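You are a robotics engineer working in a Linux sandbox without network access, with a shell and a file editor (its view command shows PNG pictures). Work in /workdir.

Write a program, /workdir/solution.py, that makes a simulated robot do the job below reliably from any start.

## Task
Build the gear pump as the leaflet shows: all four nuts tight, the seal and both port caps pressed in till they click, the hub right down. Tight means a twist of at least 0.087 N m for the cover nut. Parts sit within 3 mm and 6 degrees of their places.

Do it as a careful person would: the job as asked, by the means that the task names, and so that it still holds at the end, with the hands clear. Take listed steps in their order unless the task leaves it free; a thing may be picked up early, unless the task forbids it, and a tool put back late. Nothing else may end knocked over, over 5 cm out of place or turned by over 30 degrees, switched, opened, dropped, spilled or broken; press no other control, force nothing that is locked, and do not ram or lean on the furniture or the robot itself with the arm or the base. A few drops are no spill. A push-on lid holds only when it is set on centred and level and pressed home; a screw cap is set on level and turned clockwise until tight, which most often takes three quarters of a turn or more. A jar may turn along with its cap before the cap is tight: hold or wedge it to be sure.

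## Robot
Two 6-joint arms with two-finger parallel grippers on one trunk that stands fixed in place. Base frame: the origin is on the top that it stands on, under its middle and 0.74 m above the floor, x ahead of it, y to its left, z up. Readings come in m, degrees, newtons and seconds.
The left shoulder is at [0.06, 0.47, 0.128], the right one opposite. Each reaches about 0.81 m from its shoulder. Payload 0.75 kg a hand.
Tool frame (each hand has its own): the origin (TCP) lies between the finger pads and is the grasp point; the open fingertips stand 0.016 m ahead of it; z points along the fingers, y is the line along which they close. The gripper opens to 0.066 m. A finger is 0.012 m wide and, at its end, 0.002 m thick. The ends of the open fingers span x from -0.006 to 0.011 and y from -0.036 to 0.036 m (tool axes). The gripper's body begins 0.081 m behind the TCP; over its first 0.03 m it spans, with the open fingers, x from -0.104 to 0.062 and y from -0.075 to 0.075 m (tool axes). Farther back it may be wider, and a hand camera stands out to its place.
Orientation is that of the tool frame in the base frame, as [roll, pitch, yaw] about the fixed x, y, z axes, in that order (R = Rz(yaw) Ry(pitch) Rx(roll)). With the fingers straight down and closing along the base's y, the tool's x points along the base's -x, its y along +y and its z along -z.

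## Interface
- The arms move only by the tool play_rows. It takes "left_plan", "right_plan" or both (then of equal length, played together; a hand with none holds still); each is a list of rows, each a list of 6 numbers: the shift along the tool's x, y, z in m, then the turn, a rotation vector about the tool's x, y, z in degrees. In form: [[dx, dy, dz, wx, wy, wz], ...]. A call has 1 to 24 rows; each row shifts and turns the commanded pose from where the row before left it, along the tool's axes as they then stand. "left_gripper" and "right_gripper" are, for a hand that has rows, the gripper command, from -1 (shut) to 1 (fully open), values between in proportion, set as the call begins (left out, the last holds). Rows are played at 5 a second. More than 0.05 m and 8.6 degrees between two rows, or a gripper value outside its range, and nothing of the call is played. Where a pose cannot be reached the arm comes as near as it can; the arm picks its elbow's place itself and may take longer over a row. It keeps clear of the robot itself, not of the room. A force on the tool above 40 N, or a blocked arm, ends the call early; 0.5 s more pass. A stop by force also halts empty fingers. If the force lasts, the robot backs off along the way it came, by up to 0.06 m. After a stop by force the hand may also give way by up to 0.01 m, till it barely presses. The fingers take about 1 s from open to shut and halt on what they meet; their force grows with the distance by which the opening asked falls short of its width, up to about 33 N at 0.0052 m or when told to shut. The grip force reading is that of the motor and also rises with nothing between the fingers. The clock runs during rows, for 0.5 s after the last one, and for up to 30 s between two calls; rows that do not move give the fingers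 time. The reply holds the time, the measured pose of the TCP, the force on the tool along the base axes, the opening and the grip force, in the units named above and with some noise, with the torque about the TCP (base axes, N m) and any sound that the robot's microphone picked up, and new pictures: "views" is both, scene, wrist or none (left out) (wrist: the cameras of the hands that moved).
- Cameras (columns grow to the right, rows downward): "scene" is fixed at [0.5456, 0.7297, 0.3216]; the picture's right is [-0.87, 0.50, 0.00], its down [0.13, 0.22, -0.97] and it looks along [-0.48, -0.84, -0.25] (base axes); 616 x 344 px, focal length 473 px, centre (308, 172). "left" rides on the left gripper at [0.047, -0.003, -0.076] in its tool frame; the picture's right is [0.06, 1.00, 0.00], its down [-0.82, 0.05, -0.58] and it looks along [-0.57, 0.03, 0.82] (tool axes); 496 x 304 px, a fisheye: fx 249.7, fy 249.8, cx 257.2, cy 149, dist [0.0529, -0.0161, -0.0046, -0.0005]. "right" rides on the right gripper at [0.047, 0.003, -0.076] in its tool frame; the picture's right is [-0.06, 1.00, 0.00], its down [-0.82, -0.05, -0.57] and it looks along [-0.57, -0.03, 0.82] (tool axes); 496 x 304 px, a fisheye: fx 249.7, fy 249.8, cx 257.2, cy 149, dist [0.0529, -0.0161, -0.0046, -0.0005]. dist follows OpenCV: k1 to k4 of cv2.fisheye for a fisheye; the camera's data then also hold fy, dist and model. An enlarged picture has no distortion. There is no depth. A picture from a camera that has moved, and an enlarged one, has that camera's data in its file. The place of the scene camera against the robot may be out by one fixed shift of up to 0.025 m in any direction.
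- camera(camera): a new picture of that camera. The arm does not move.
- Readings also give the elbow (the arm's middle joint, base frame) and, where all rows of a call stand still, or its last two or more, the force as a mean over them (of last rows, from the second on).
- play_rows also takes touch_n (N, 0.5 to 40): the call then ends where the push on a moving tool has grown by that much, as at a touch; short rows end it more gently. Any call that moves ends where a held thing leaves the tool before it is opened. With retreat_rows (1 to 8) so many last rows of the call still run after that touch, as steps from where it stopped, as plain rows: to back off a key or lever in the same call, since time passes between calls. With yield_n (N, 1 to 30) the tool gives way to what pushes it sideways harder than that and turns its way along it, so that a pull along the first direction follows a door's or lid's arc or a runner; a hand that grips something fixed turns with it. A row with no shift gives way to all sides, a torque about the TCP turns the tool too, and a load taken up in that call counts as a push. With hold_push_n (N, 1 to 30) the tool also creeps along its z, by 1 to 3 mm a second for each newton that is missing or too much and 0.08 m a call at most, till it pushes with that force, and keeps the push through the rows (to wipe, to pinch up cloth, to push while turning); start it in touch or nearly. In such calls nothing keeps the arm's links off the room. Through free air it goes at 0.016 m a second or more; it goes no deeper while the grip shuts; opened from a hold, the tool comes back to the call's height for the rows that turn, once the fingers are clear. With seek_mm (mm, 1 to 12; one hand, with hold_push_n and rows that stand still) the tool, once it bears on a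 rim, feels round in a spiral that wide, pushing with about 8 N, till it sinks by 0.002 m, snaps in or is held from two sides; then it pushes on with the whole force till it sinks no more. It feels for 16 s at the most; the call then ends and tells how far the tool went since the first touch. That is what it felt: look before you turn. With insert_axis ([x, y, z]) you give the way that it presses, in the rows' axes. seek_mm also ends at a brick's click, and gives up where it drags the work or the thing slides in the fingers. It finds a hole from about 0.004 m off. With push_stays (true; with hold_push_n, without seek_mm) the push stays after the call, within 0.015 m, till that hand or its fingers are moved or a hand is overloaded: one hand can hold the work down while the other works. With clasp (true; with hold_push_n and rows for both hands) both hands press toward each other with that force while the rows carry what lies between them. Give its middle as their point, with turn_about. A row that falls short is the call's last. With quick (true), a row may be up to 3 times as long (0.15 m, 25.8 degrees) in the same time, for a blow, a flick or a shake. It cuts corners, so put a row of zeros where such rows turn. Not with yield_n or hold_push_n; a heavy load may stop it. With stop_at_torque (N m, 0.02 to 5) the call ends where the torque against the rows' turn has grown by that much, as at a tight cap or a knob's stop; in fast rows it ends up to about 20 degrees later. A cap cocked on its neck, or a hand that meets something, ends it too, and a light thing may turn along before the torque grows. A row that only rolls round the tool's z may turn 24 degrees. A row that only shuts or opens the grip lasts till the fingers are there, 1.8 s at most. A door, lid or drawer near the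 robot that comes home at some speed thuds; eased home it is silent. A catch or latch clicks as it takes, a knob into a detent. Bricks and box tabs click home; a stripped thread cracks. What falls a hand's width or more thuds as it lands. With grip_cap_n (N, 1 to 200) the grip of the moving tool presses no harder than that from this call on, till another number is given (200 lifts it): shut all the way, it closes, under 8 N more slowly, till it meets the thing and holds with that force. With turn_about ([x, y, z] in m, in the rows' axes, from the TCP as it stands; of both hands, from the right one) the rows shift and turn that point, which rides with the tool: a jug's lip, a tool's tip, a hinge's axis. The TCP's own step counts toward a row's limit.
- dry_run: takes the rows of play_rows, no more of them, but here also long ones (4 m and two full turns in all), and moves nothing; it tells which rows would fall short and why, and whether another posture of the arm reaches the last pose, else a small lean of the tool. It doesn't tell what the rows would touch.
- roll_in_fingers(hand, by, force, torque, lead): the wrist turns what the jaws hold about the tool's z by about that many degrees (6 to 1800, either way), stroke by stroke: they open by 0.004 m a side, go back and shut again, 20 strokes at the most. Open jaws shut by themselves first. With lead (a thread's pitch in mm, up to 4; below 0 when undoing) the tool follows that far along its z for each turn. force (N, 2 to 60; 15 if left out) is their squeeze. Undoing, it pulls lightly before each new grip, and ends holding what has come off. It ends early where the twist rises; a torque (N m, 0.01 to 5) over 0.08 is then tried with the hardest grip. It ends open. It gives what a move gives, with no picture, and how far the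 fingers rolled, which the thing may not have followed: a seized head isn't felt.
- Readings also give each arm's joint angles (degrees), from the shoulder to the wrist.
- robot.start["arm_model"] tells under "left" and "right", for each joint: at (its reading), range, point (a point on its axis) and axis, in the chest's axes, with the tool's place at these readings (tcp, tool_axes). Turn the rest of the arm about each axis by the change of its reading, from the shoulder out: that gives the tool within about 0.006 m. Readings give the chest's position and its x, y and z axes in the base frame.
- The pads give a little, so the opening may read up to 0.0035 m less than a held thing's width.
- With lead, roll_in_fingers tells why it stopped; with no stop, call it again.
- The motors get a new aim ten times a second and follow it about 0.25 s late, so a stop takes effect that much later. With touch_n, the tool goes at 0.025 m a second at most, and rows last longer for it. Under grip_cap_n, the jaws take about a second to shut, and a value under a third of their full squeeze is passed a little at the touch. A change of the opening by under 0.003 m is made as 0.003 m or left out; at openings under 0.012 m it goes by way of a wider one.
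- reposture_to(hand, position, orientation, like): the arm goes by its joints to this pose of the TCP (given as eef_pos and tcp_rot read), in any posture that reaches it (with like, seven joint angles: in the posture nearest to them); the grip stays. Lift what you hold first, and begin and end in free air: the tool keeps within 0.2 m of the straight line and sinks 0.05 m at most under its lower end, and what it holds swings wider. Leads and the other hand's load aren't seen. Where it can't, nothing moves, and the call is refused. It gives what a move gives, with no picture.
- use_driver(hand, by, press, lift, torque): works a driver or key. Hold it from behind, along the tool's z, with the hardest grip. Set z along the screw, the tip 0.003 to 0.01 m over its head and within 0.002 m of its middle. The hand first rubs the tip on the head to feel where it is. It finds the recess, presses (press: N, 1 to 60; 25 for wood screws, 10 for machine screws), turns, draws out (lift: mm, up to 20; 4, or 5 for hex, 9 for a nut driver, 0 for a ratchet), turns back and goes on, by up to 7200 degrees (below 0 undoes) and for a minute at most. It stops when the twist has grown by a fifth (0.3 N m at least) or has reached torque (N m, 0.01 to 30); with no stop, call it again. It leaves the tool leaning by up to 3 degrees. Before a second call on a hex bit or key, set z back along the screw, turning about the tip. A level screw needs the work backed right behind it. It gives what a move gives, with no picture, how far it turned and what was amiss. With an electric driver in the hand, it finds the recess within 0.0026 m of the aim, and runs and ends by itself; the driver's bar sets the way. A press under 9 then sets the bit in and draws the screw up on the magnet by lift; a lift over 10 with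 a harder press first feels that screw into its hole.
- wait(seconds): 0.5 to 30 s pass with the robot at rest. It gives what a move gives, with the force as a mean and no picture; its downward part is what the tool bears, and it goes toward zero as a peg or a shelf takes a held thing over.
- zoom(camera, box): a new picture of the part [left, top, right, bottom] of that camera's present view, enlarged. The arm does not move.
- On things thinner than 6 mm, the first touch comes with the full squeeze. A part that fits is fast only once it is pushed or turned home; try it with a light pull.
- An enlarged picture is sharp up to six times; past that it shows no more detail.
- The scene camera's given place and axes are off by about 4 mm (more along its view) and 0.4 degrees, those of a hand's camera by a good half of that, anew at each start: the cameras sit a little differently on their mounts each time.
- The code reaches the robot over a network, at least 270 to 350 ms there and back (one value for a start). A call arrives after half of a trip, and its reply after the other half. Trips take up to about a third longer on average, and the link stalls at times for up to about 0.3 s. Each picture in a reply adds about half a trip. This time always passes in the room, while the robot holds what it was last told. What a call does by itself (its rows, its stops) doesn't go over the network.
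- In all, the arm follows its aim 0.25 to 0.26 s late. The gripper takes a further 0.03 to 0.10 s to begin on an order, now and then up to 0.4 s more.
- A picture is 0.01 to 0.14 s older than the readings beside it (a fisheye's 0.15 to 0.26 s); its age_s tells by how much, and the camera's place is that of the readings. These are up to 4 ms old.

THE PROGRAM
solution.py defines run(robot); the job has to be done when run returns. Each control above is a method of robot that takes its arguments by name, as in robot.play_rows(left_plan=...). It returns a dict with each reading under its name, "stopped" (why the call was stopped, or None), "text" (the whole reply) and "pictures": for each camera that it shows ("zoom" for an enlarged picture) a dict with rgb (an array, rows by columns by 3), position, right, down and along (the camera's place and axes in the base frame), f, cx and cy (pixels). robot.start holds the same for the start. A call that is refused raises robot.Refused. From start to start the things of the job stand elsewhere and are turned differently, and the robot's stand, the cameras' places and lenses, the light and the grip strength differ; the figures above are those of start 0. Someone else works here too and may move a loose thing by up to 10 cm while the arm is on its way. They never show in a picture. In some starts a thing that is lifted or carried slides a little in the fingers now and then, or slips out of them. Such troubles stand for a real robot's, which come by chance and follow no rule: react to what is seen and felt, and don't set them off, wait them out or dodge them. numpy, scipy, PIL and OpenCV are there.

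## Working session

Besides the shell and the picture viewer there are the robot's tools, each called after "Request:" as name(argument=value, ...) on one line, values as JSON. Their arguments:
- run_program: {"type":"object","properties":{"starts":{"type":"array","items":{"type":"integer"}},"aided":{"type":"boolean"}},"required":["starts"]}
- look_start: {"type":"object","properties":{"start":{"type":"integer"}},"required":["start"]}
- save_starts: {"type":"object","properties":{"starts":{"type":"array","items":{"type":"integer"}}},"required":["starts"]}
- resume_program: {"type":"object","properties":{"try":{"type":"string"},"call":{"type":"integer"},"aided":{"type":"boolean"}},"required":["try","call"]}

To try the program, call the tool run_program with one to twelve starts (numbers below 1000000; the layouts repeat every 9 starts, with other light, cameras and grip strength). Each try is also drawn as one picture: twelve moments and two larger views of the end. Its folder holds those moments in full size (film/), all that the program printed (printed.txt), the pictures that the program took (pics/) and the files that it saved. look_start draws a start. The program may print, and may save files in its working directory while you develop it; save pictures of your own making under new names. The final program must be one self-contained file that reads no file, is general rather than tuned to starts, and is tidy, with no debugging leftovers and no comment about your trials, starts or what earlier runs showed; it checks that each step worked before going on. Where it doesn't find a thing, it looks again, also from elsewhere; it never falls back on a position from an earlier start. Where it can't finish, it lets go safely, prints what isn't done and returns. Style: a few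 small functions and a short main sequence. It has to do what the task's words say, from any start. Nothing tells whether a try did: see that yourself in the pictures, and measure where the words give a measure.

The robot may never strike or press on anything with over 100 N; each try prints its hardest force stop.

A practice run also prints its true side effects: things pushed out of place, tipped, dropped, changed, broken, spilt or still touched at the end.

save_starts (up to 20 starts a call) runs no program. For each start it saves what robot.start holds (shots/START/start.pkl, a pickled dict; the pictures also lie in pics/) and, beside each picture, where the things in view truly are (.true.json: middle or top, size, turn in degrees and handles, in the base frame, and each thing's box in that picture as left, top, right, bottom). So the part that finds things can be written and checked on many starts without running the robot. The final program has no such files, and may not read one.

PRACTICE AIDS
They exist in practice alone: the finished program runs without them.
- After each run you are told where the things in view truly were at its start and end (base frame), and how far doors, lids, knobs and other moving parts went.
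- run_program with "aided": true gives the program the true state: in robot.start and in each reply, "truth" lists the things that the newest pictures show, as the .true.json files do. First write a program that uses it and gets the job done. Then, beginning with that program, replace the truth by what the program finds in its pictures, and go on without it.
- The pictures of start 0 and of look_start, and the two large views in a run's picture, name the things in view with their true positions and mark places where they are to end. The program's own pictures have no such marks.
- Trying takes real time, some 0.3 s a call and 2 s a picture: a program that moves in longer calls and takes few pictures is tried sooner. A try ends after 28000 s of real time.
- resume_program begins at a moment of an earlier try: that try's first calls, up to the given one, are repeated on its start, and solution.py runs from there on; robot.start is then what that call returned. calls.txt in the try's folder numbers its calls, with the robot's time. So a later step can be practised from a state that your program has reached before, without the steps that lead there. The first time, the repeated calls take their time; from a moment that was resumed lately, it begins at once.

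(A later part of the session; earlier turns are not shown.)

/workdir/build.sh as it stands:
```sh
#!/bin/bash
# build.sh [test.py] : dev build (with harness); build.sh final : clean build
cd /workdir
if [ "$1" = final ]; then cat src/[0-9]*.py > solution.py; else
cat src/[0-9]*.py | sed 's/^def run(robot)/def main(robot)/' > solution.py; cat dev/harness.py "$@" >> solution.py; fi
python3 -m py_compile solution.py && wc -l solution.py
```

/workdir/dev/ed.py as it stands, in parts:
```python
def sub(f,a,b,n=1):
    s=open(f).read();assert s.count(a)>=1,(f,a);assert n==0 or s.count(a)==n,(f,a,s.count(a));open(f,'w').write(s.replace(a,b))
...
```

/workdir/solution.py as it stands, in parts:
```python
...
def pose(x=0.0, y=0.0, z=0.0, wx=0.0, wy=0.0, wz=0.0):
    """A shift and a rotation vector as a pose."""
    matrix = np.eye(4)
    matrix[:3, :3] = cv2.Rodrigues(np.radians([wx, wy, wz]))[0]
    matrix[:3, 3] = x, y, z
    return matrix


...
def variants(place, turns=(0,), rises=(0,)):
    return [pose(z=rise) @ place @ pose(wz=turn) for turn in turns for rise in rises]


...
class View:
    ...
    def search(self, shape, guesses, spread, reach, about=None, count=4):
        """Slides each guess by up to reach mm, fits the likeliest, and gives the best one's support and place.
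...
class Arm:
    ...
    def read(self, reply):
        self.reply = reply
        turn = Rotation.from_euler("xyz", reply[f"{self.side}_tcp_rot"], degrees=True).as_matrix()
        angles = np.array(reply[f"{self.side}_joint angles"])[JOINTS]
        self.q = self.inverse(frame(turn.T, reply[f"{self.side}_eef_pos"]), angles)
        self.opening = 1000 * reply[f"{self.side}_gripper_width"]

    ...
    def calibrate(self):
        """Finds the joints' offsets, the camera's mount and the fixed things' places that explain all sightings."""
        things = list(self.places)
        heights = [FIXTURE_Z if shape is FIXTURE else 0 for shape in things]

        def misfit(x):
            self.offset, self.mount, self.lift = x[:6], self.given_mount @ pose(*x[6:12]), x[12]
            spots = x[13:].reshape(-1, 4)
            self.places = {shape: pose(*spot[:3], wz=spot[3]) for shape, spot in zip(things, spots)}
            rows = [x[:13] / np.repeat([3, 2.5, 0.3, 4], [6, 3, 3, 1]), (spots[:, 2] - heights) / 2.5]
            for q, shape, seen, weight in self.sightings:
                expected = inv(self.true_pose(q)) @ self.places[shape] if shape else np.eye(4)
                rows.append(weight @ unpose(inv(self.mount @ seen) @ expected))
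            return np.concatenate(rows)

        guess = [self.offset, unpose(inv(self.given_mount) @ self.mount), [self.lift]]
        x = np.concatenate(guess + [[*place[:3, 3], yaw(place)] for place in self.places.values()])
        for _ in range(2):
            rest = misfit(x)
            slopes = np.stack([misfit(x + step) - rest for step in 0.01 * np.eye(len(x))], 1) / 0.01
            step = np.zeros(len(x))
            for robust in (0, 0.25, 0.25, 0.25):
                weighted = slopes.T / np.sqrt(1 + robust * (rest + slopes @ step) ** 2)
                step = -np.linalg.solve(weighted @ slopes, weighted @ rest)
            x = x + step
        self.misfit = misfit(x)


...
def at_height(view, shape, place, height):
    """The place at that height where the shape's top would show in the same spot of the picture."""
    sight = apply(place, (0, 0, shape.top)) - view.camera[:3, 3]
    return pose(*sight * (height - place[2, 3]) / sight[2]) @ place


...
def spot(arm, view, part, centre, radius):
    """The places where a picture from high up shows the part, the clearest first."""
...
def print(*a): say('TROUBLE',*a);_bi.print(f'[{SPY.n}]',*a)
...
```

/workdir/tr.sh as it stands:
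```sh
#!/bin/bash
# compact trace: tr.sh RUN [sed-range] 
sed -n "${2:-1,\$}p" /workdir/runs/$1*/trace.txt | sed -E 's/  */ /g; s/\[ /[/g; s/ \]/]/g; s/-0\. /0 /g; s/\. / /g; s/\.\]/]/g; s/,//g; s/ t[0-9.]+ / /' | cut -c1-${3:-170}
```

View /workdir/runs/034_start406/film.png

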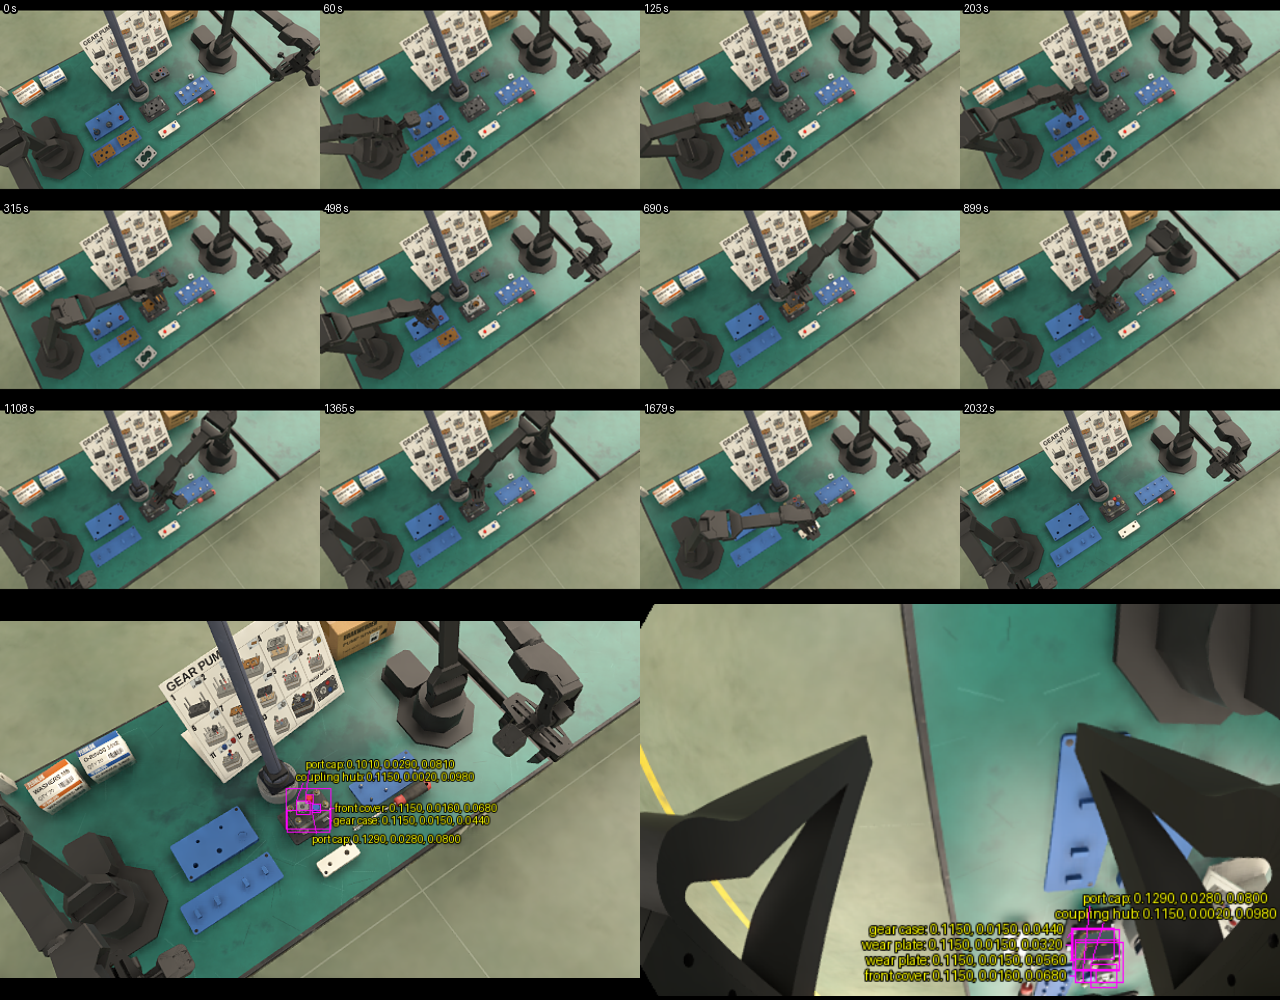

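```bash
cd /workdir; cat dev/blk.sh; dev/blk.sh 034_start406 16 | cut -c1-200 | tail -40; dev/blk.sh 034_start406 17 | cut -c1-200 | tail -20
```

```text
#!/bin/bash
# blk.sh RUN STEP [width] : trace of one step without the many search lines of overview pictures
f=$(ls /workdir/runs/$1*/trace.txt); a=$(grep -n "^STEP $2 " $f | cut -d: -f1); b=$(grep -n "^STEP $(($2+1)) " $f | cut -d: -f1)
/workdir/tr.sh $1 $a,${b:-\$} ${3:-140} | grep -v "stops so far: [0-9]* the hardest at [0-9]* N$" | awk '/search@|fit@/{k=$1; s=$NF; if(k!=pk){if(pk!="")print best; best=$0; bs=s} else if(s>bs){best=$0;bs=s}; pk=k; next} {if(pk!="")print best; pk=""; print}'
 775 reach True 7 [255 -9 19] q [67 34 77 2 70 -23]
 GRIP red cap (270 0) clear 9.0 cpu 0.1
 777 r mv [255 -9.3 50.8] err [-0.1 -2.1 1.3] [0.3 0.1 -0.3] F [0.3 -0.2 2.4] w 63.8 
 778 look f986
 search@778 RED_CAP [255.3 -12.7 10.7 -0.3] d [0.4 -0.5 0.1 0 0 -0] sup 0.79
 779 reach True 7 [255 -10 19] q [67 34 77 2 70 -23]
 GRIP red cap (270 0) clear 9.0 cpu 0.21
 780 r mv [255.3 -9.7 42.9] err [-1 -1.3 -0.3] [-0.1 0.2 -0.2] F [0.5 1.3 2.0] w 27.8 
 783 r ARR [255.3 -9.7 28.9] err [-0.9 0.3 0.4] [-0.1 0 -0.2] F [0.3 0.6 1.5] w 27.8 
 784 look f1338
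 search@784 RED_CAP [255.3 -12.9 11 -0.3] d [0 -0.1 0.4 0 0 -0] sup 0.73
 785 r mv [255.4 -9.9 19] err [-1.5 0.2 -1.7] [0.1 0.1 -0.2] F [0.8 1.2 2.3] w 27.8 
 786 grip 0.0 -> w 14.5 f 31.2 [254.8 -10.3 17]
 787 r mv [255.4 -9.9 44] err [-1.8 -0.6 -2.4] [0 0.2 -0.2] F [0.2 -0.4 -3.4] w 14.5 
 PICK red cap True
 788 reach True 8 [111 29 77] q [84 31 71 2 80 -6]
 789 r mv [110.9 29.4 97.3] err [-1.7 -0.9 2.5] [0.3 -0.3 -0.5] F [1.3 0.5 1.8] w 14.5 
 790 look f1008
 fit@790 RED_CAP [109.2 25.8 93.4 -0.8] d [-0.1 -0.1 -0.4 0.2 0 0.1] sup 0.53
 HAND [0 -0.2 -0.1] [0.1 0.1 0.4]
 793 r ARR [111 29.5 87.7] err [0 0.2 0.3] [-0.1 0 -0.1] F [0.1 0.8 2.5] w 14.5 
 794 r mv [111 29.5 82.2] err [-1.1 0.6 1.7] [0 0 -0.1] F [1.0 -0.2 2.9] w 14.5 
 LOWER True 6.17
 795 r mv [111 29.5 77.7] err [-0.2 1 1.2] [0.1 -0.2 -0.2] F [1.1 1.9 9.6] w 14.5 {'push': 6}
 796 r mv [111 29.5 78.9] err [-0.3 0.9 0.2] [0.1 -0.2 -0.2] F [0.9 2.5 4.5] w 14.5 
 # 797 play_rows heard: snap
 797 grip 23.6 -> w 23.5 f 0.0 [111 30.5 79.1]
 798 r mv [110.9 30.3 114.5] err [-0.7 -0.2 -0] [-0.1 0 -0.2] F [0.6 0.6 -3.3] w 23.5 
 799 grip 8.0 -> w 7.2 f 0.0 [110.1 30.2 114.9]
 803 r ARR [110.9 30.3 107.5] err [0.2 -0.6 1.3] [0.2 -0.1 -0] F [0.2 0.9 2.2] w 7.2 
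 804 r mv [110.9 30.3 93] err [-1 -1.4 -3.8] [-0.1 -0.4 0.1] F [-0.9 -2.8 6.7] w 7.2 {'push': 9}
 805 r mv [110.9 30.3 93.7] err [-2.6 -1.5 -3.9] [-0.4 0 -0.3] F [-0.8 -2.2 -0.3] w 7.2 
 806 grip 18.0 -> w 18.1 f 0.0 [108.1 28.3 90.9]
 807 r mv [110.9 30.3 117.8] err [-2.4 -0.3 -2.4] [-0.1 -0.1 -0.2] F [-0.3 1.0 -2.6] w 18.1 
 808 r mv [110.9 16.8 115] err [-0.3 0 1.2] [0.2 -0.1 -0.4] F [-0.1 8.2 0.6] w 65.8 
 809 look f1209
 search@809 RED_CAP [110.8 27.3 74.6 -0.4] d [-0.1 0.4 1.3 0.1 0 -0] sup 0.78
CHECK red cap least 0.35 [-0.1 0.4 3.3 0.1 0 -0]
SNAP 809
STEP 17 blue cap t 1754.1
 827 r ARR [139.3 28.2 88.7] err [0.6 0 -0.5] [0 0 -0] F [0.8 1.1 2.2] w 16.5 
 828 r mv [139.3 28.2 83.2] err [0.5 0.7 1] [0.2 -0.1 0] F [0.0 -0.4 2.9] w 16.5 
 LOWER True 5.49
 # 829 play_rows heard: snap
 829 r mv [139.3 28.2 78.7] err [0.2 0.6 0.3] [0.2 -0.4 -0.3] F [-0.3 0.0 10.1] w 16.5 {'push': 6}
 830 r mv [139.3 28.2 79] err [0.1 0.6 0.1] [0.2 -0.4 -0.3] F [-0.2 -3.6 4.1] w 16.5 
 831 grip 25.6 -> w 25.5 f 0.1 [139.8 28.8 79.2]
 832 r mv [139.1 30.1 114.5] err [-0.9 -1.1 -0.1] [0.1 -0.1 0] F [-1.8 1.1 -4.2] w 25.5 
 833 grip 8.0 -> w 7.2 f 0.0 [137.9 29.3 114.9]
 835 r ARR [139.1 30.1 107.5] err [-0.3 -0.5 0.8] [0 -0.1 -0.2] F [0.4 0.9 2.3] w 7.2 
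 836 r mv [139.1 30.1 93] err [-0.7 -1.1 -4.9] [-0.3 -0.2 -0.2] F [-0.9 4.0 8.3] w 7.2 {'push': 9}
 837 r mv [139.1 30.1 92.7] err [-0.9 -1.1 -4.4] [-0.3 -0.3 -0.2] F [1.0 -1.0 1.3] w 7.0 
 838 grip 18.0 -> w 18.1 f 0.0 [137.4 28.5 88.3]
 839 r mv [139.1 30.1 119.3] err [-2.2 -0.6 -2.2] [-0.2 -0.1 -0.1] F [1.4 0.9 -3.3] w 18.1 
 840 r mv [139.1 16.6 115] err [-0.3 0 0.2] [0.1 0 -0.3] F [1.1 8.1 0.5] w 65.5 
 841 look f1159
 search@841 BLUE_CAP [139.2 26.4 73.7 -0.4] d [0.1 -0.3 0.4 0 0 -0] sup 0.7
CHECK blue cap least 0.35 [0.1 -0.3 2.4 0 0 -0]
SNAP 841
STEP 18 seal t 1827.8
```

```bash
cd /workdir; cat dev/harness.py; cat dev/j.py
```

```text
# ---------------------------------------------------------------- dev harness
import pickle as _pk, time as _tm, traceback as _tb, base64 as _b64, zlib as _zl
np.set_printoptions(precision=2,suppress=True,linewidth=200)
LOG=[];EV=[];TXT=[]
def say(*a): TXT.append(' '.join(str(np.round(x,2)) if isinstance(x,(float,np.ndarray,np.floating)) else str(x) for x in a))
def sname(s): return next((k for k,v in globals().items() if v is s and k.isupper()),'fingers' if s is not None else 'None')
class Spy:
    def __init__(s,r): s._r=r;s.start=r.start;s.Refused=r.Refused;s.n=0;s.clock=r.start.get('clock',0)
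    def __getattr__(s,k):
        def f(**kw):
            s.n+=1
            try: r=getattr(s._r,k)(**kw)
            except s.Refused as e: say('REFUSED',k,e);LOG.append(dict(call=k,kw=kw,n=s.n,refused=str(e)));raise
            LOG.append(dict(call=k,kw=kw,n=s.n,r=r));s.clock=r.get('clock',s.clock)
            if k not in('zoom','camera','dry_run'):
                ex=[l for l in r['text'].split('\n') if not l.startswith(('clock','left_','right_','chest','left joints','right joints'))]
                if ex: say('   #',s.n,k,' | '.join(ex)[:400])
            return r
        return f
def _wrap(cls,name,after):
    f=getattr(cls,name)
    def g(self,*a,**k):
        r=f(self,*a,**k);after(self,r,*a,**k);return r
    setattr(cls,name,g)
def _rep(arm,tag,T,k):
    e=arm.miss(T);R=arm.reply;h=arm.side
    say(f'  {arm.robot.n} t{arm.robot.clock} {h[0]} {tag}',np.round(apply(T,(0,0,16)),1),'err',np.round(e,1),np.round(unpose(arm.tool@inv(T))[3:],1),'F',R[h+'_force'],'w',round(arm.opening,1),{a:b for a,b in k.items() if a in('push',)} or '')
    EV.append(dict(ev='move',tag=tag,n=arm.robot.n,side=h,goal=arm.goal,q=arm.q,aim=arm.aim,way=arm.way,k=k,T=T,tool=arm.tool))
def _moved(arm,r,*tools,**k): _rep(arm,'mv',tools[-1],k)
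def _arrived(arm,r,tool,*a,**k): _rep(arm,'ARR',tool,k)
def _gripped(arm,r,o,*a,**k): say(f'  {arm.robot.n} grip {o:.1f} -> w {arm.opening:.1f} f',arm.reply[arm.side+'_grasp_force'],np.round(apply(arm.tool,(0,0,16)),1))
_wrap(Arm,'arrive',_arrived);_wrap(Arm,'grip',_gripped)
def _looked(arm,v,*a,**k):
    v.n=arm.robot.n;say(f'  {v.n} look f{v.focal:.0f}');EV.append(dict(ev='look',n=v.n,side=arm.side,camera=v.camera,tool=v.tool,q=v.q,opening=arm.opening,at=a[0],screens=[(sname(s),p) for s,p in v.screens]))
DEPTH=[0]
def _rec(v,shape,guess,place,tag):
    EV.append(dict(ev='fit',n=v.n,shape=sname(shape),guess=guess,place=place,camera=v.camera,tool=v.tool,opening=getattr(v,'opening',66),screens=[(sname(s),p) for s,p in v.screens]))
    u=unpose(level(place));say(f'    {tag}@{v.n}',sname(shape),np.round(u[[0,1,2,5]],1),'d',np.round(unpose(inv(guess)@place),1),'sup',v.support(shape,place))
def _fitted(v,r,shape,place,*a,**k):
    if sname(shape)!='fingers' and not DEPTH[0]: _rec(v,shape,place,r[0],'fit')
_s0=View.search
def _s1(v,shape,guesses,*a,**k):
    DEPTH[0]+=1
    try: r=_s0(v,shape,guesses,*a,**k)
    finally: DEPTH[0]-=1
    _rec(v,shape,guesses[len(guesses)//2],r[1],'search');return r
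View.search=_s1
def _noted(arm,r,*a): say('    cal',arm.offset,unpose(inv(arm.given_mount)@arm.mount),float(arm.lift),'last',np.round(arm.misfit[-6:],1),'rms',float(arm.misfit.std()))
_wrap(Arm,'move',_moved);_wrap(Arm,'look',_looked);_wrap(View,'fit',_fitted);_wrap(Arm,'note',_noted)
_l0=Arm.look
def _l1(arm,*a,**k):
    v=_l0(arm,*a,**k);v.opening=arm.opening;return v
Arm.look=_l1
import builtins as _bi
def print(*a): say('TROUBLE',*a);_bi.print(f'[{SPY.n}]',*a)
def _rolled(arm,r,by): say(f'  {arm.robot.n} roll {by:.0f} turned {arm.turned} T',arm.reply[arm.side+'_wrist_torque'][2],'w',round(arm.opening,1),np.round(apply(arm.tool,(0,0,16)),1))
_wrap(Arm,'roll',_rolled)
def _reached(arm,r,tools,room): say(f'  {arm.robot.n} reach',r,room,np.round(apply(tools[-1],(0,0,16))),'q',np.round(arm.joints_for(tools[-1])))
_wrap(Arm,'reaches',_reached)
def _after(name,fn):
    f=globals()[name]
    def g(*a,**k):
        t=_tm.process_time();r=f(*a,**k);fn(r,_tm.process_time()-t,*a,**k);return r
    globals()[name]=g
_after('inspect',lambda r,t,job,arm,step,seat,least: say('CHECK',step.part.name,'least',least,None if r is None else np.round(unpose(inv(seat)@r),1)))
_after('choose_grip',lambda r,t,arm,part,place,seat,opening,rods: say('  GRIP',part.name,r,'clear',None if r is None else float(clearance(grasp(part,place,r),opening,rods)),'cpu',t))
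_after('spot',lambda r,t,arm,view,part,centre,radius: say('  SPOT',sname(part.shape),np.round(centre),[np.round(p[:3,3]).tolist() for p in r],'cpu',t))
_after('look_in_hand',lambda r,t,arm,grasped: say('  HAND',np.round(unpose(arm.held@inv(grasped))[3:],1),np.round((arm.held-grasped)[:3,3],1)))
_after('pick',lambda r,t,job,arm,part,guess,seat: say('  PICK',part.name,r))
_after('lower',lambda r,t,arm,seat,mouth,stop: say('  LOWER',r,float(arm.height_over(seat))))
import io as _io
STATE=None;SNAPS={}
class _P(_pk.Pickler):
    def persistent_id(s,o):
        if o is SPY: return 'SPY'
        if type(o).__name__=='Step': return ('STEP',STEPS.index(o))
        if type(o).__name__=='Part': return ('PART',[x.part for x in STEPS].index(o)) if sname(o)=='fingers' else sname(o)
        if type(o).__name__ in('Shape','Steel'):
            n=sname(o);return n if n!='fingers' else None
        if isinstance(o,type) and o.__name__ in('Arm','View','Shape','Part','Job'): return o.__name__
class _U(_pk.Unpickler):
    def persistent_load(s,n): return globals()[n] if isinstance(n,str) else STEPS[n[1]] if n[0]=='STEP' else STEPS[n[1]].part
def snap(obj):
    b=_io.BytesIO();_P(b).dump(obj);SNAPS[SPY.n]=_zl.compress(b.getvalue());say('SNAP',SPY.n)
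def restore(): return _U(_io.BytesIO(_zl.decompress(STATE['snap']))).load() if STATE and STATE.get('snap') else None
def dump():
    _pk.dump(dict(log=LOG,ev=EV,start=SPY.start,snaps=SNAPS),open('log.pkl','wb'));open('trace.txt','w').write('\n'.join(TXT)+'\n')
def run(robot):
    global SPY,STATE
    SPY=Spy(robot);t=_tm.time()
    if robot.start['clock']>0:
        STATE=_pk.loads(_zl.decompress(_b64.b64decode(STATE_B64)));SPY.n=STATE['n']
        SPY.start=dict(STATE['start'],**{k:v for k,v in robot.start.items() if k not in('pictures','arm_model')})
    try: main(SPY)
    except Exception: _bi.print(_tb.format_exc()[-250:]);say(_tb.format_exc())
    finally: _bi.print('calls',SPY.n,'clock',SPY.clock,'real',round(_tm.time()-t));dump()
_i0=install
def install(job,step):
    snap(job);say('STEP',STEPS.index(step),step.part.name,'t',SPY.clock);_i0(job,step)
_m0=main
def main(robot):
    job=restore()
    if job is None: return _m0(robot)
    for a in job.arms.values(): a.read(robot.start)
    try:
        for step in STEPS:
            if step not in job.fitted: install(job,step)
    except (Trouble,robot.Refused) as t: print('Stopped',t)
    withdraw(job)
```

```bash
cd /workdir; for s in 400 401 402 403 404 405 406 407 408 409 410 411; do echo "$s: $(grep -o 'heard: .*' runs/034_start$s/trace.txt | sort | uniq -c | tr '\n' ';' | tr -s ' ') | $(grep -E '^CHECK (red|blue|seal|hub)' runs/034_start$s/trace.txt | sed -E 's/.*\[ *([-0-9. ]*)\]/\1/' | awk '{printf "%s ", $3}')"; done
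```

```text
400:  3 heard: snap; | 2.8 2.9 1. 1.5 
401:  3 heard: snap; | 2.5 2.5 1.5 1.3 
402:  3 heard: snap; | 2.9 2.5 1.2 0.8 
403:  3 heard: snap; | 1.7 3. 0.4 1.2 
404:  3 heard: snap; | 2.6 2.5 1. 1.1 
405:  3 heard: snap; | 2.3 2.5 1.3 1.3 
406:  3 heard: snap; | 3.3 2.4 1.7 1.3 
407:  3 heard: snap; | 2.5 2.6 0.8 0.9 
408:  3 heard: snap; | 1.7 2.5 0.9 1. 
409:  3 heard: snap; | 2.5 2.5 0.8 0.8 
410:  3 heard: snap; | 2.4 1.5 1.4 1. 
411:  3 heard: snap; | 2.5 2.3 1.5 1.3 
```

```bash
cd /workdir; ./build.sh final; awk '{ if (length($0)>120) print FILENAME": "FNR": "length($0) }' solution.py; python3 -m pyflakes solution.py 2>&1 | head; python3 - <<'E'
import ast,re
src=open('solution.py').read()
t=ast.parse(src)
names=set()
for n in ast.walk(t):
    if isinstance(n,(ast.FunctionDef,ast.ClassDef)): names.add(n.name)
    if isinstance(n,ast.Name) and isinstance(n.ctx,ast.Store): names.add(n.id)
    if isinstance(n,ast.Attribute) and isinstance(n.ctx,ast.Store): names.add(n.attr)
    if isinstance(n,ast.arg): names.add(n.arg)
for k in sorted(names):
    if len(re.findall(r'\b'+re.escape(k)+r'\b',src))<2: print('once',k)
E
grep -n "#" solution.py | grep -v -- "-----"
```

```text
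1338 solution.py
solution.py: 392: 123
solution.py: 836: 124
solution.py: 851: 121
solution.py: 1261: 122
python3.13: No module named pyflakes
once run
148:    top = 50.0      # it may lie among things that stand this high
773:    sure: float             # the support at which a picture is taken to show it
774:    grips: tuple = ROUND    # the directions that the tool's x may take in the part's frame
776:    rests: tuple = (0,)     # the heights above the bench at which it may be found
777:    pad: float = 3.0        # where along the tool's x it is held
778:    play: float = 0.0       # by how much it is turned when it does not go in
780:    hue: int = None         # its strongest colour channel, if it is reddish or blue
781:    end: float = 0.0        # how far from its middle it is held
782:    fallen: object = None   # the same thing lying on its side
783:    upright: tuple = ()     # to stand that up: where it is held, the tool's lean at the end, and its middle's height
1084:    home: object = None     # what is done before it is let go
1085:    finish: object = None   # and after
1086:    hover: float = 5.0      # how far above the mouth it has room to be lined up
```

```bash
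cd /workdir; ls pics | head -30; sed -n '392p;836p;851p;1261p' solution.py
```

```text
a.png
b.png
m_005_start7.png
m_009_start0.png
    grid = np.dstack([*np.meshgrid(ticks + centre[0], ticks + centre[1]), np.full((len(ticks),) * 2, height + shape.face)])
    fits = [view.search(shape, variants(at_height(view, shape, guess, height), turns), spread, reach) for height in heights]
    return inside - outside, max(variants(place, range(0, 360, shape.period)), key=lambda way: way[:3, 0] @ guess[:3, 0])
    """The step's seat as this arm finds it. The idler is turned to mesh with the drive gear, the hub to meet its flat."""
```

```bash
cd /workdir/dev; cat ed.py; python3 - <<'E'
from ed import *
sub(V,'''    grid = np.dstack([*np.meshgrid(ticks + centre[0], ticks + centre[1]), np.full((len(ticks),) * 2, height + shape.face)])
''','''    x, y = np.meshgrid(ticks + centre[0], ticks + centre[1])
    grid = np.dstack([x, y, np.full_like(x, height + shape.face)])
''')
sub(P,'''    fits = [view.search(shape, variants(at_height(view, shape, guess, height), turns), spread, reach) for height in heights]
''','''    fits = [view.search(shape, variants(at_height(view, shape, guess, z), turns), spread, reach) for z in heights]
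''')
sub(P,'''    return inside - outside, max(variants(place, range(0, 360, shape.period)), key=lambda way: way[:3, 0] @ guess[:3, 0])
''','''    ways = variants(place, range(0, 360, shape.period))
    return inside - outside, max(ways, key=lambda way: way[:3, 0] @ guess[:3, 0])
''')
sub(J,'''    """The step's seat as this arm finds it. The idler is turned to mesh with the drive gear, the hub to meet its flat."""
''','''    """The step's seat as this arm finds it. The idler is turned to mesh with the drive gear, the hub to its flat."""
''')
sub(A,'''        self.misfit = misfit(x)
''','''        adopt(x)
''')
sub(A,'''        def misfit(x):
            self.offset, self.mount, self.lift = x[:6], self.given_mount @ pose(*x[6:12]), x[12]
            spots = x[13:].reshape(-1, 4)
            self.places = {shape: pose(*spot[:3], wz=spot[3]) for shape, spot in zip(things, spots)}
            rows = [x[:13] / np.repeat([3, 2.5, 0.3, 4], [6, 3, 3, 1]), (spots[:, 2] - heights) / 2.5]
''','''        def adopt(x):
            self.offset, self.mount, self.lift = x[:6], self.given_mount @ pose(*x[6:12]), x[12]
            self.places = {shape: pose(*spot[:3], wz=spot[3]) for shape, spot in zip(things, x[13:].reshape(-1, 4))}

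        def misfit(x):
            adopt(x)
            rows = [x[:13] / np.repeat([3, 2.5, 0.3, 4], [6, 3, 3, 1]), (x[15::4] - heights) / 2.5]
''')
s=open(U).read()
if not s.endswith('\n\n\n'): open(U,'w').write(s.rstrip('\n')+'\n\n\n')
h=open('harness.py').read()
h=h.replace(",'last',np.round(arm.misfit[-6:],1),'rms',float(arm.misfit.std()))",")")
open('harness.py','w').write(h)
E
cd ..; ./build.sh final; awk '{ if (length($0)>120) print FILENAME": "FNR": "length($0) }' solution.py; grep -n -B3 -A2 "^# ------" solution.py | cut -c1-100; diff <(cat /tmp/src_034/[0-9]*.py) solution.py
```

```text
def sub(f,a,b,n=1):
    s=open(f).read();assert s.count(a)>=1,(f,a);assert n==0 or s.count(a)==n,(f,a,s.count(a));open(f,'w').write(s.replace(a,b))
H,S,T,V,A,U,P,F,J=['/workdir/src/'+x+'.py' for x in '00_head 10_shape 20_parts 30_view 40_arm 50_survey 60_pick 70_fit 80_job'.split()]
1344 solution.py
12-    """A step did not work out."""
13-
14-
15:# ---------------------------------------------------------------- geometry
16-
17-def pose(x=0.0, y=0.0, z=0.0, wx=0.0, wy=0.0, wz=0.0):
--
62-    return items[0]
63-
64-
65:# ---------------------------------------------------------------- shapes
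66-
67-def line(a, b, step=2.0):
--
165-        return apply(pose(wz=turn), self.points), weights[:, None]
166-
167-
168:# ---------------------------------------------------------------- the things of the job
169-
170-TIP, OPEN = 16.0, 66.0
--
265-PEGS = [(22, y) for y in (-69, -23, 23, 69)]
266-
267-
268:# ---------------------------------------------------------------- seeing
269-
270-def sample(image, pixels):
--
418-    return found
419-
420-
421:# ---------------------------------------------------------------- moving
422-
423-SAFE_Z = 120.0
--
687-        adopt(x)
688-
689-
690:# ---------------------------------------------------------------- finding the fixed things
691-
692-LOOSE = [6, 6, 6, 4, 4, 4]
--
763-    raise Trouble(f"the {arm.side} camera found no fixture or no tray")
764-
765-
766:# ---------------------------------------------------------------- finding and taking the parts
767-
768-ROUND, BACKWARD = range(0, 360, 15), (-28,)
--
1073-    raise Trouble(f"no {part.name} could be found and taken")
1074-
1075-
1076:# ---------------------------------------------------------------- fitting the parts
1077-
1078-HOPS = [(0, 0, 0), (1, 0, 0), (-1, 0, 0), (0, 0, 1), (0, 0, -1), (0, 1, 0), (0, -1, 0), (1, 1, 
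--
1234-]
1235-
1236-
1237:# ---------------------------------------------------------------- the job
1238-
1239-class Job:
392c392,393
<     grid = np.dstack([*np.meshgrid(ticks + centre[0], ticks + centre[1]), np.full((len(ticks),) * 2, height + shape.face)])
---
>     x, y = np.meshgrid(ticks + centre[0], ticks + centre[1])
>     grid = np.dstack([x, y, np.full_like(x, height + shape.face)])
664c665
<         def misfit(x):
---
>         def adopt(x):
666,668c667,671
<             spots = x[13:].reshape(-1, 4)
<             self.places = {shape: pose(*spot[:3], wz=spot[3]) for shape, spot in zip(things, spots)}
<             rows = [x[:13] / np.repeat([3, 2.5, 0.3, 4], [6, 3, 3, 1]), (spots[:, 2] - heights) / 2.5]
---
>             self.places = {shape: pose(*spot[:3], wz=spot[3]) for shape, spot in zip(things, x[13:].reshape(-1, 4))}
> 
>         def misfit(x):
>             adopt(x)
>             rows = [x[:13] / np.repeat([3, 2.5, 0.3, 4], [6, 3, 3, 1]), (x[15::4] - heights) / 2.5]
684c687
<         self.misfit = misfit(x)
---
>         adopt(x)
760a764,765
> 
> 
836c841
<     fits = [view.search(shape, variants(at_height(view, shape, guess, height), turns), spread, reach) for height in heights]
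---
>     fits = [view.search(shape, variants(at_height(view, shape, guess, z), turns), spread, reach) for z in heights]
851c856,857
<     return inside - outside, max(variants(place, range(0, 360, shape.period)), key=lambda way: way[:3, 0] @ guess[:3, 0])
---
>     ways = variants(place, range(0, 360, shape.period))
>     return inside - outside, max(ways, key=lambda way: way[:3, 0] @ guess[:3, 0])
1261c1267
<     """The step's seat as this arm finds it. The idler is turned to mesh with the drive gear, the hub to meet its flat."""
---
>     """The step's seat as this arm finds it. The idler is turned to mesh with the drive gear, the hub to its flat."""
```

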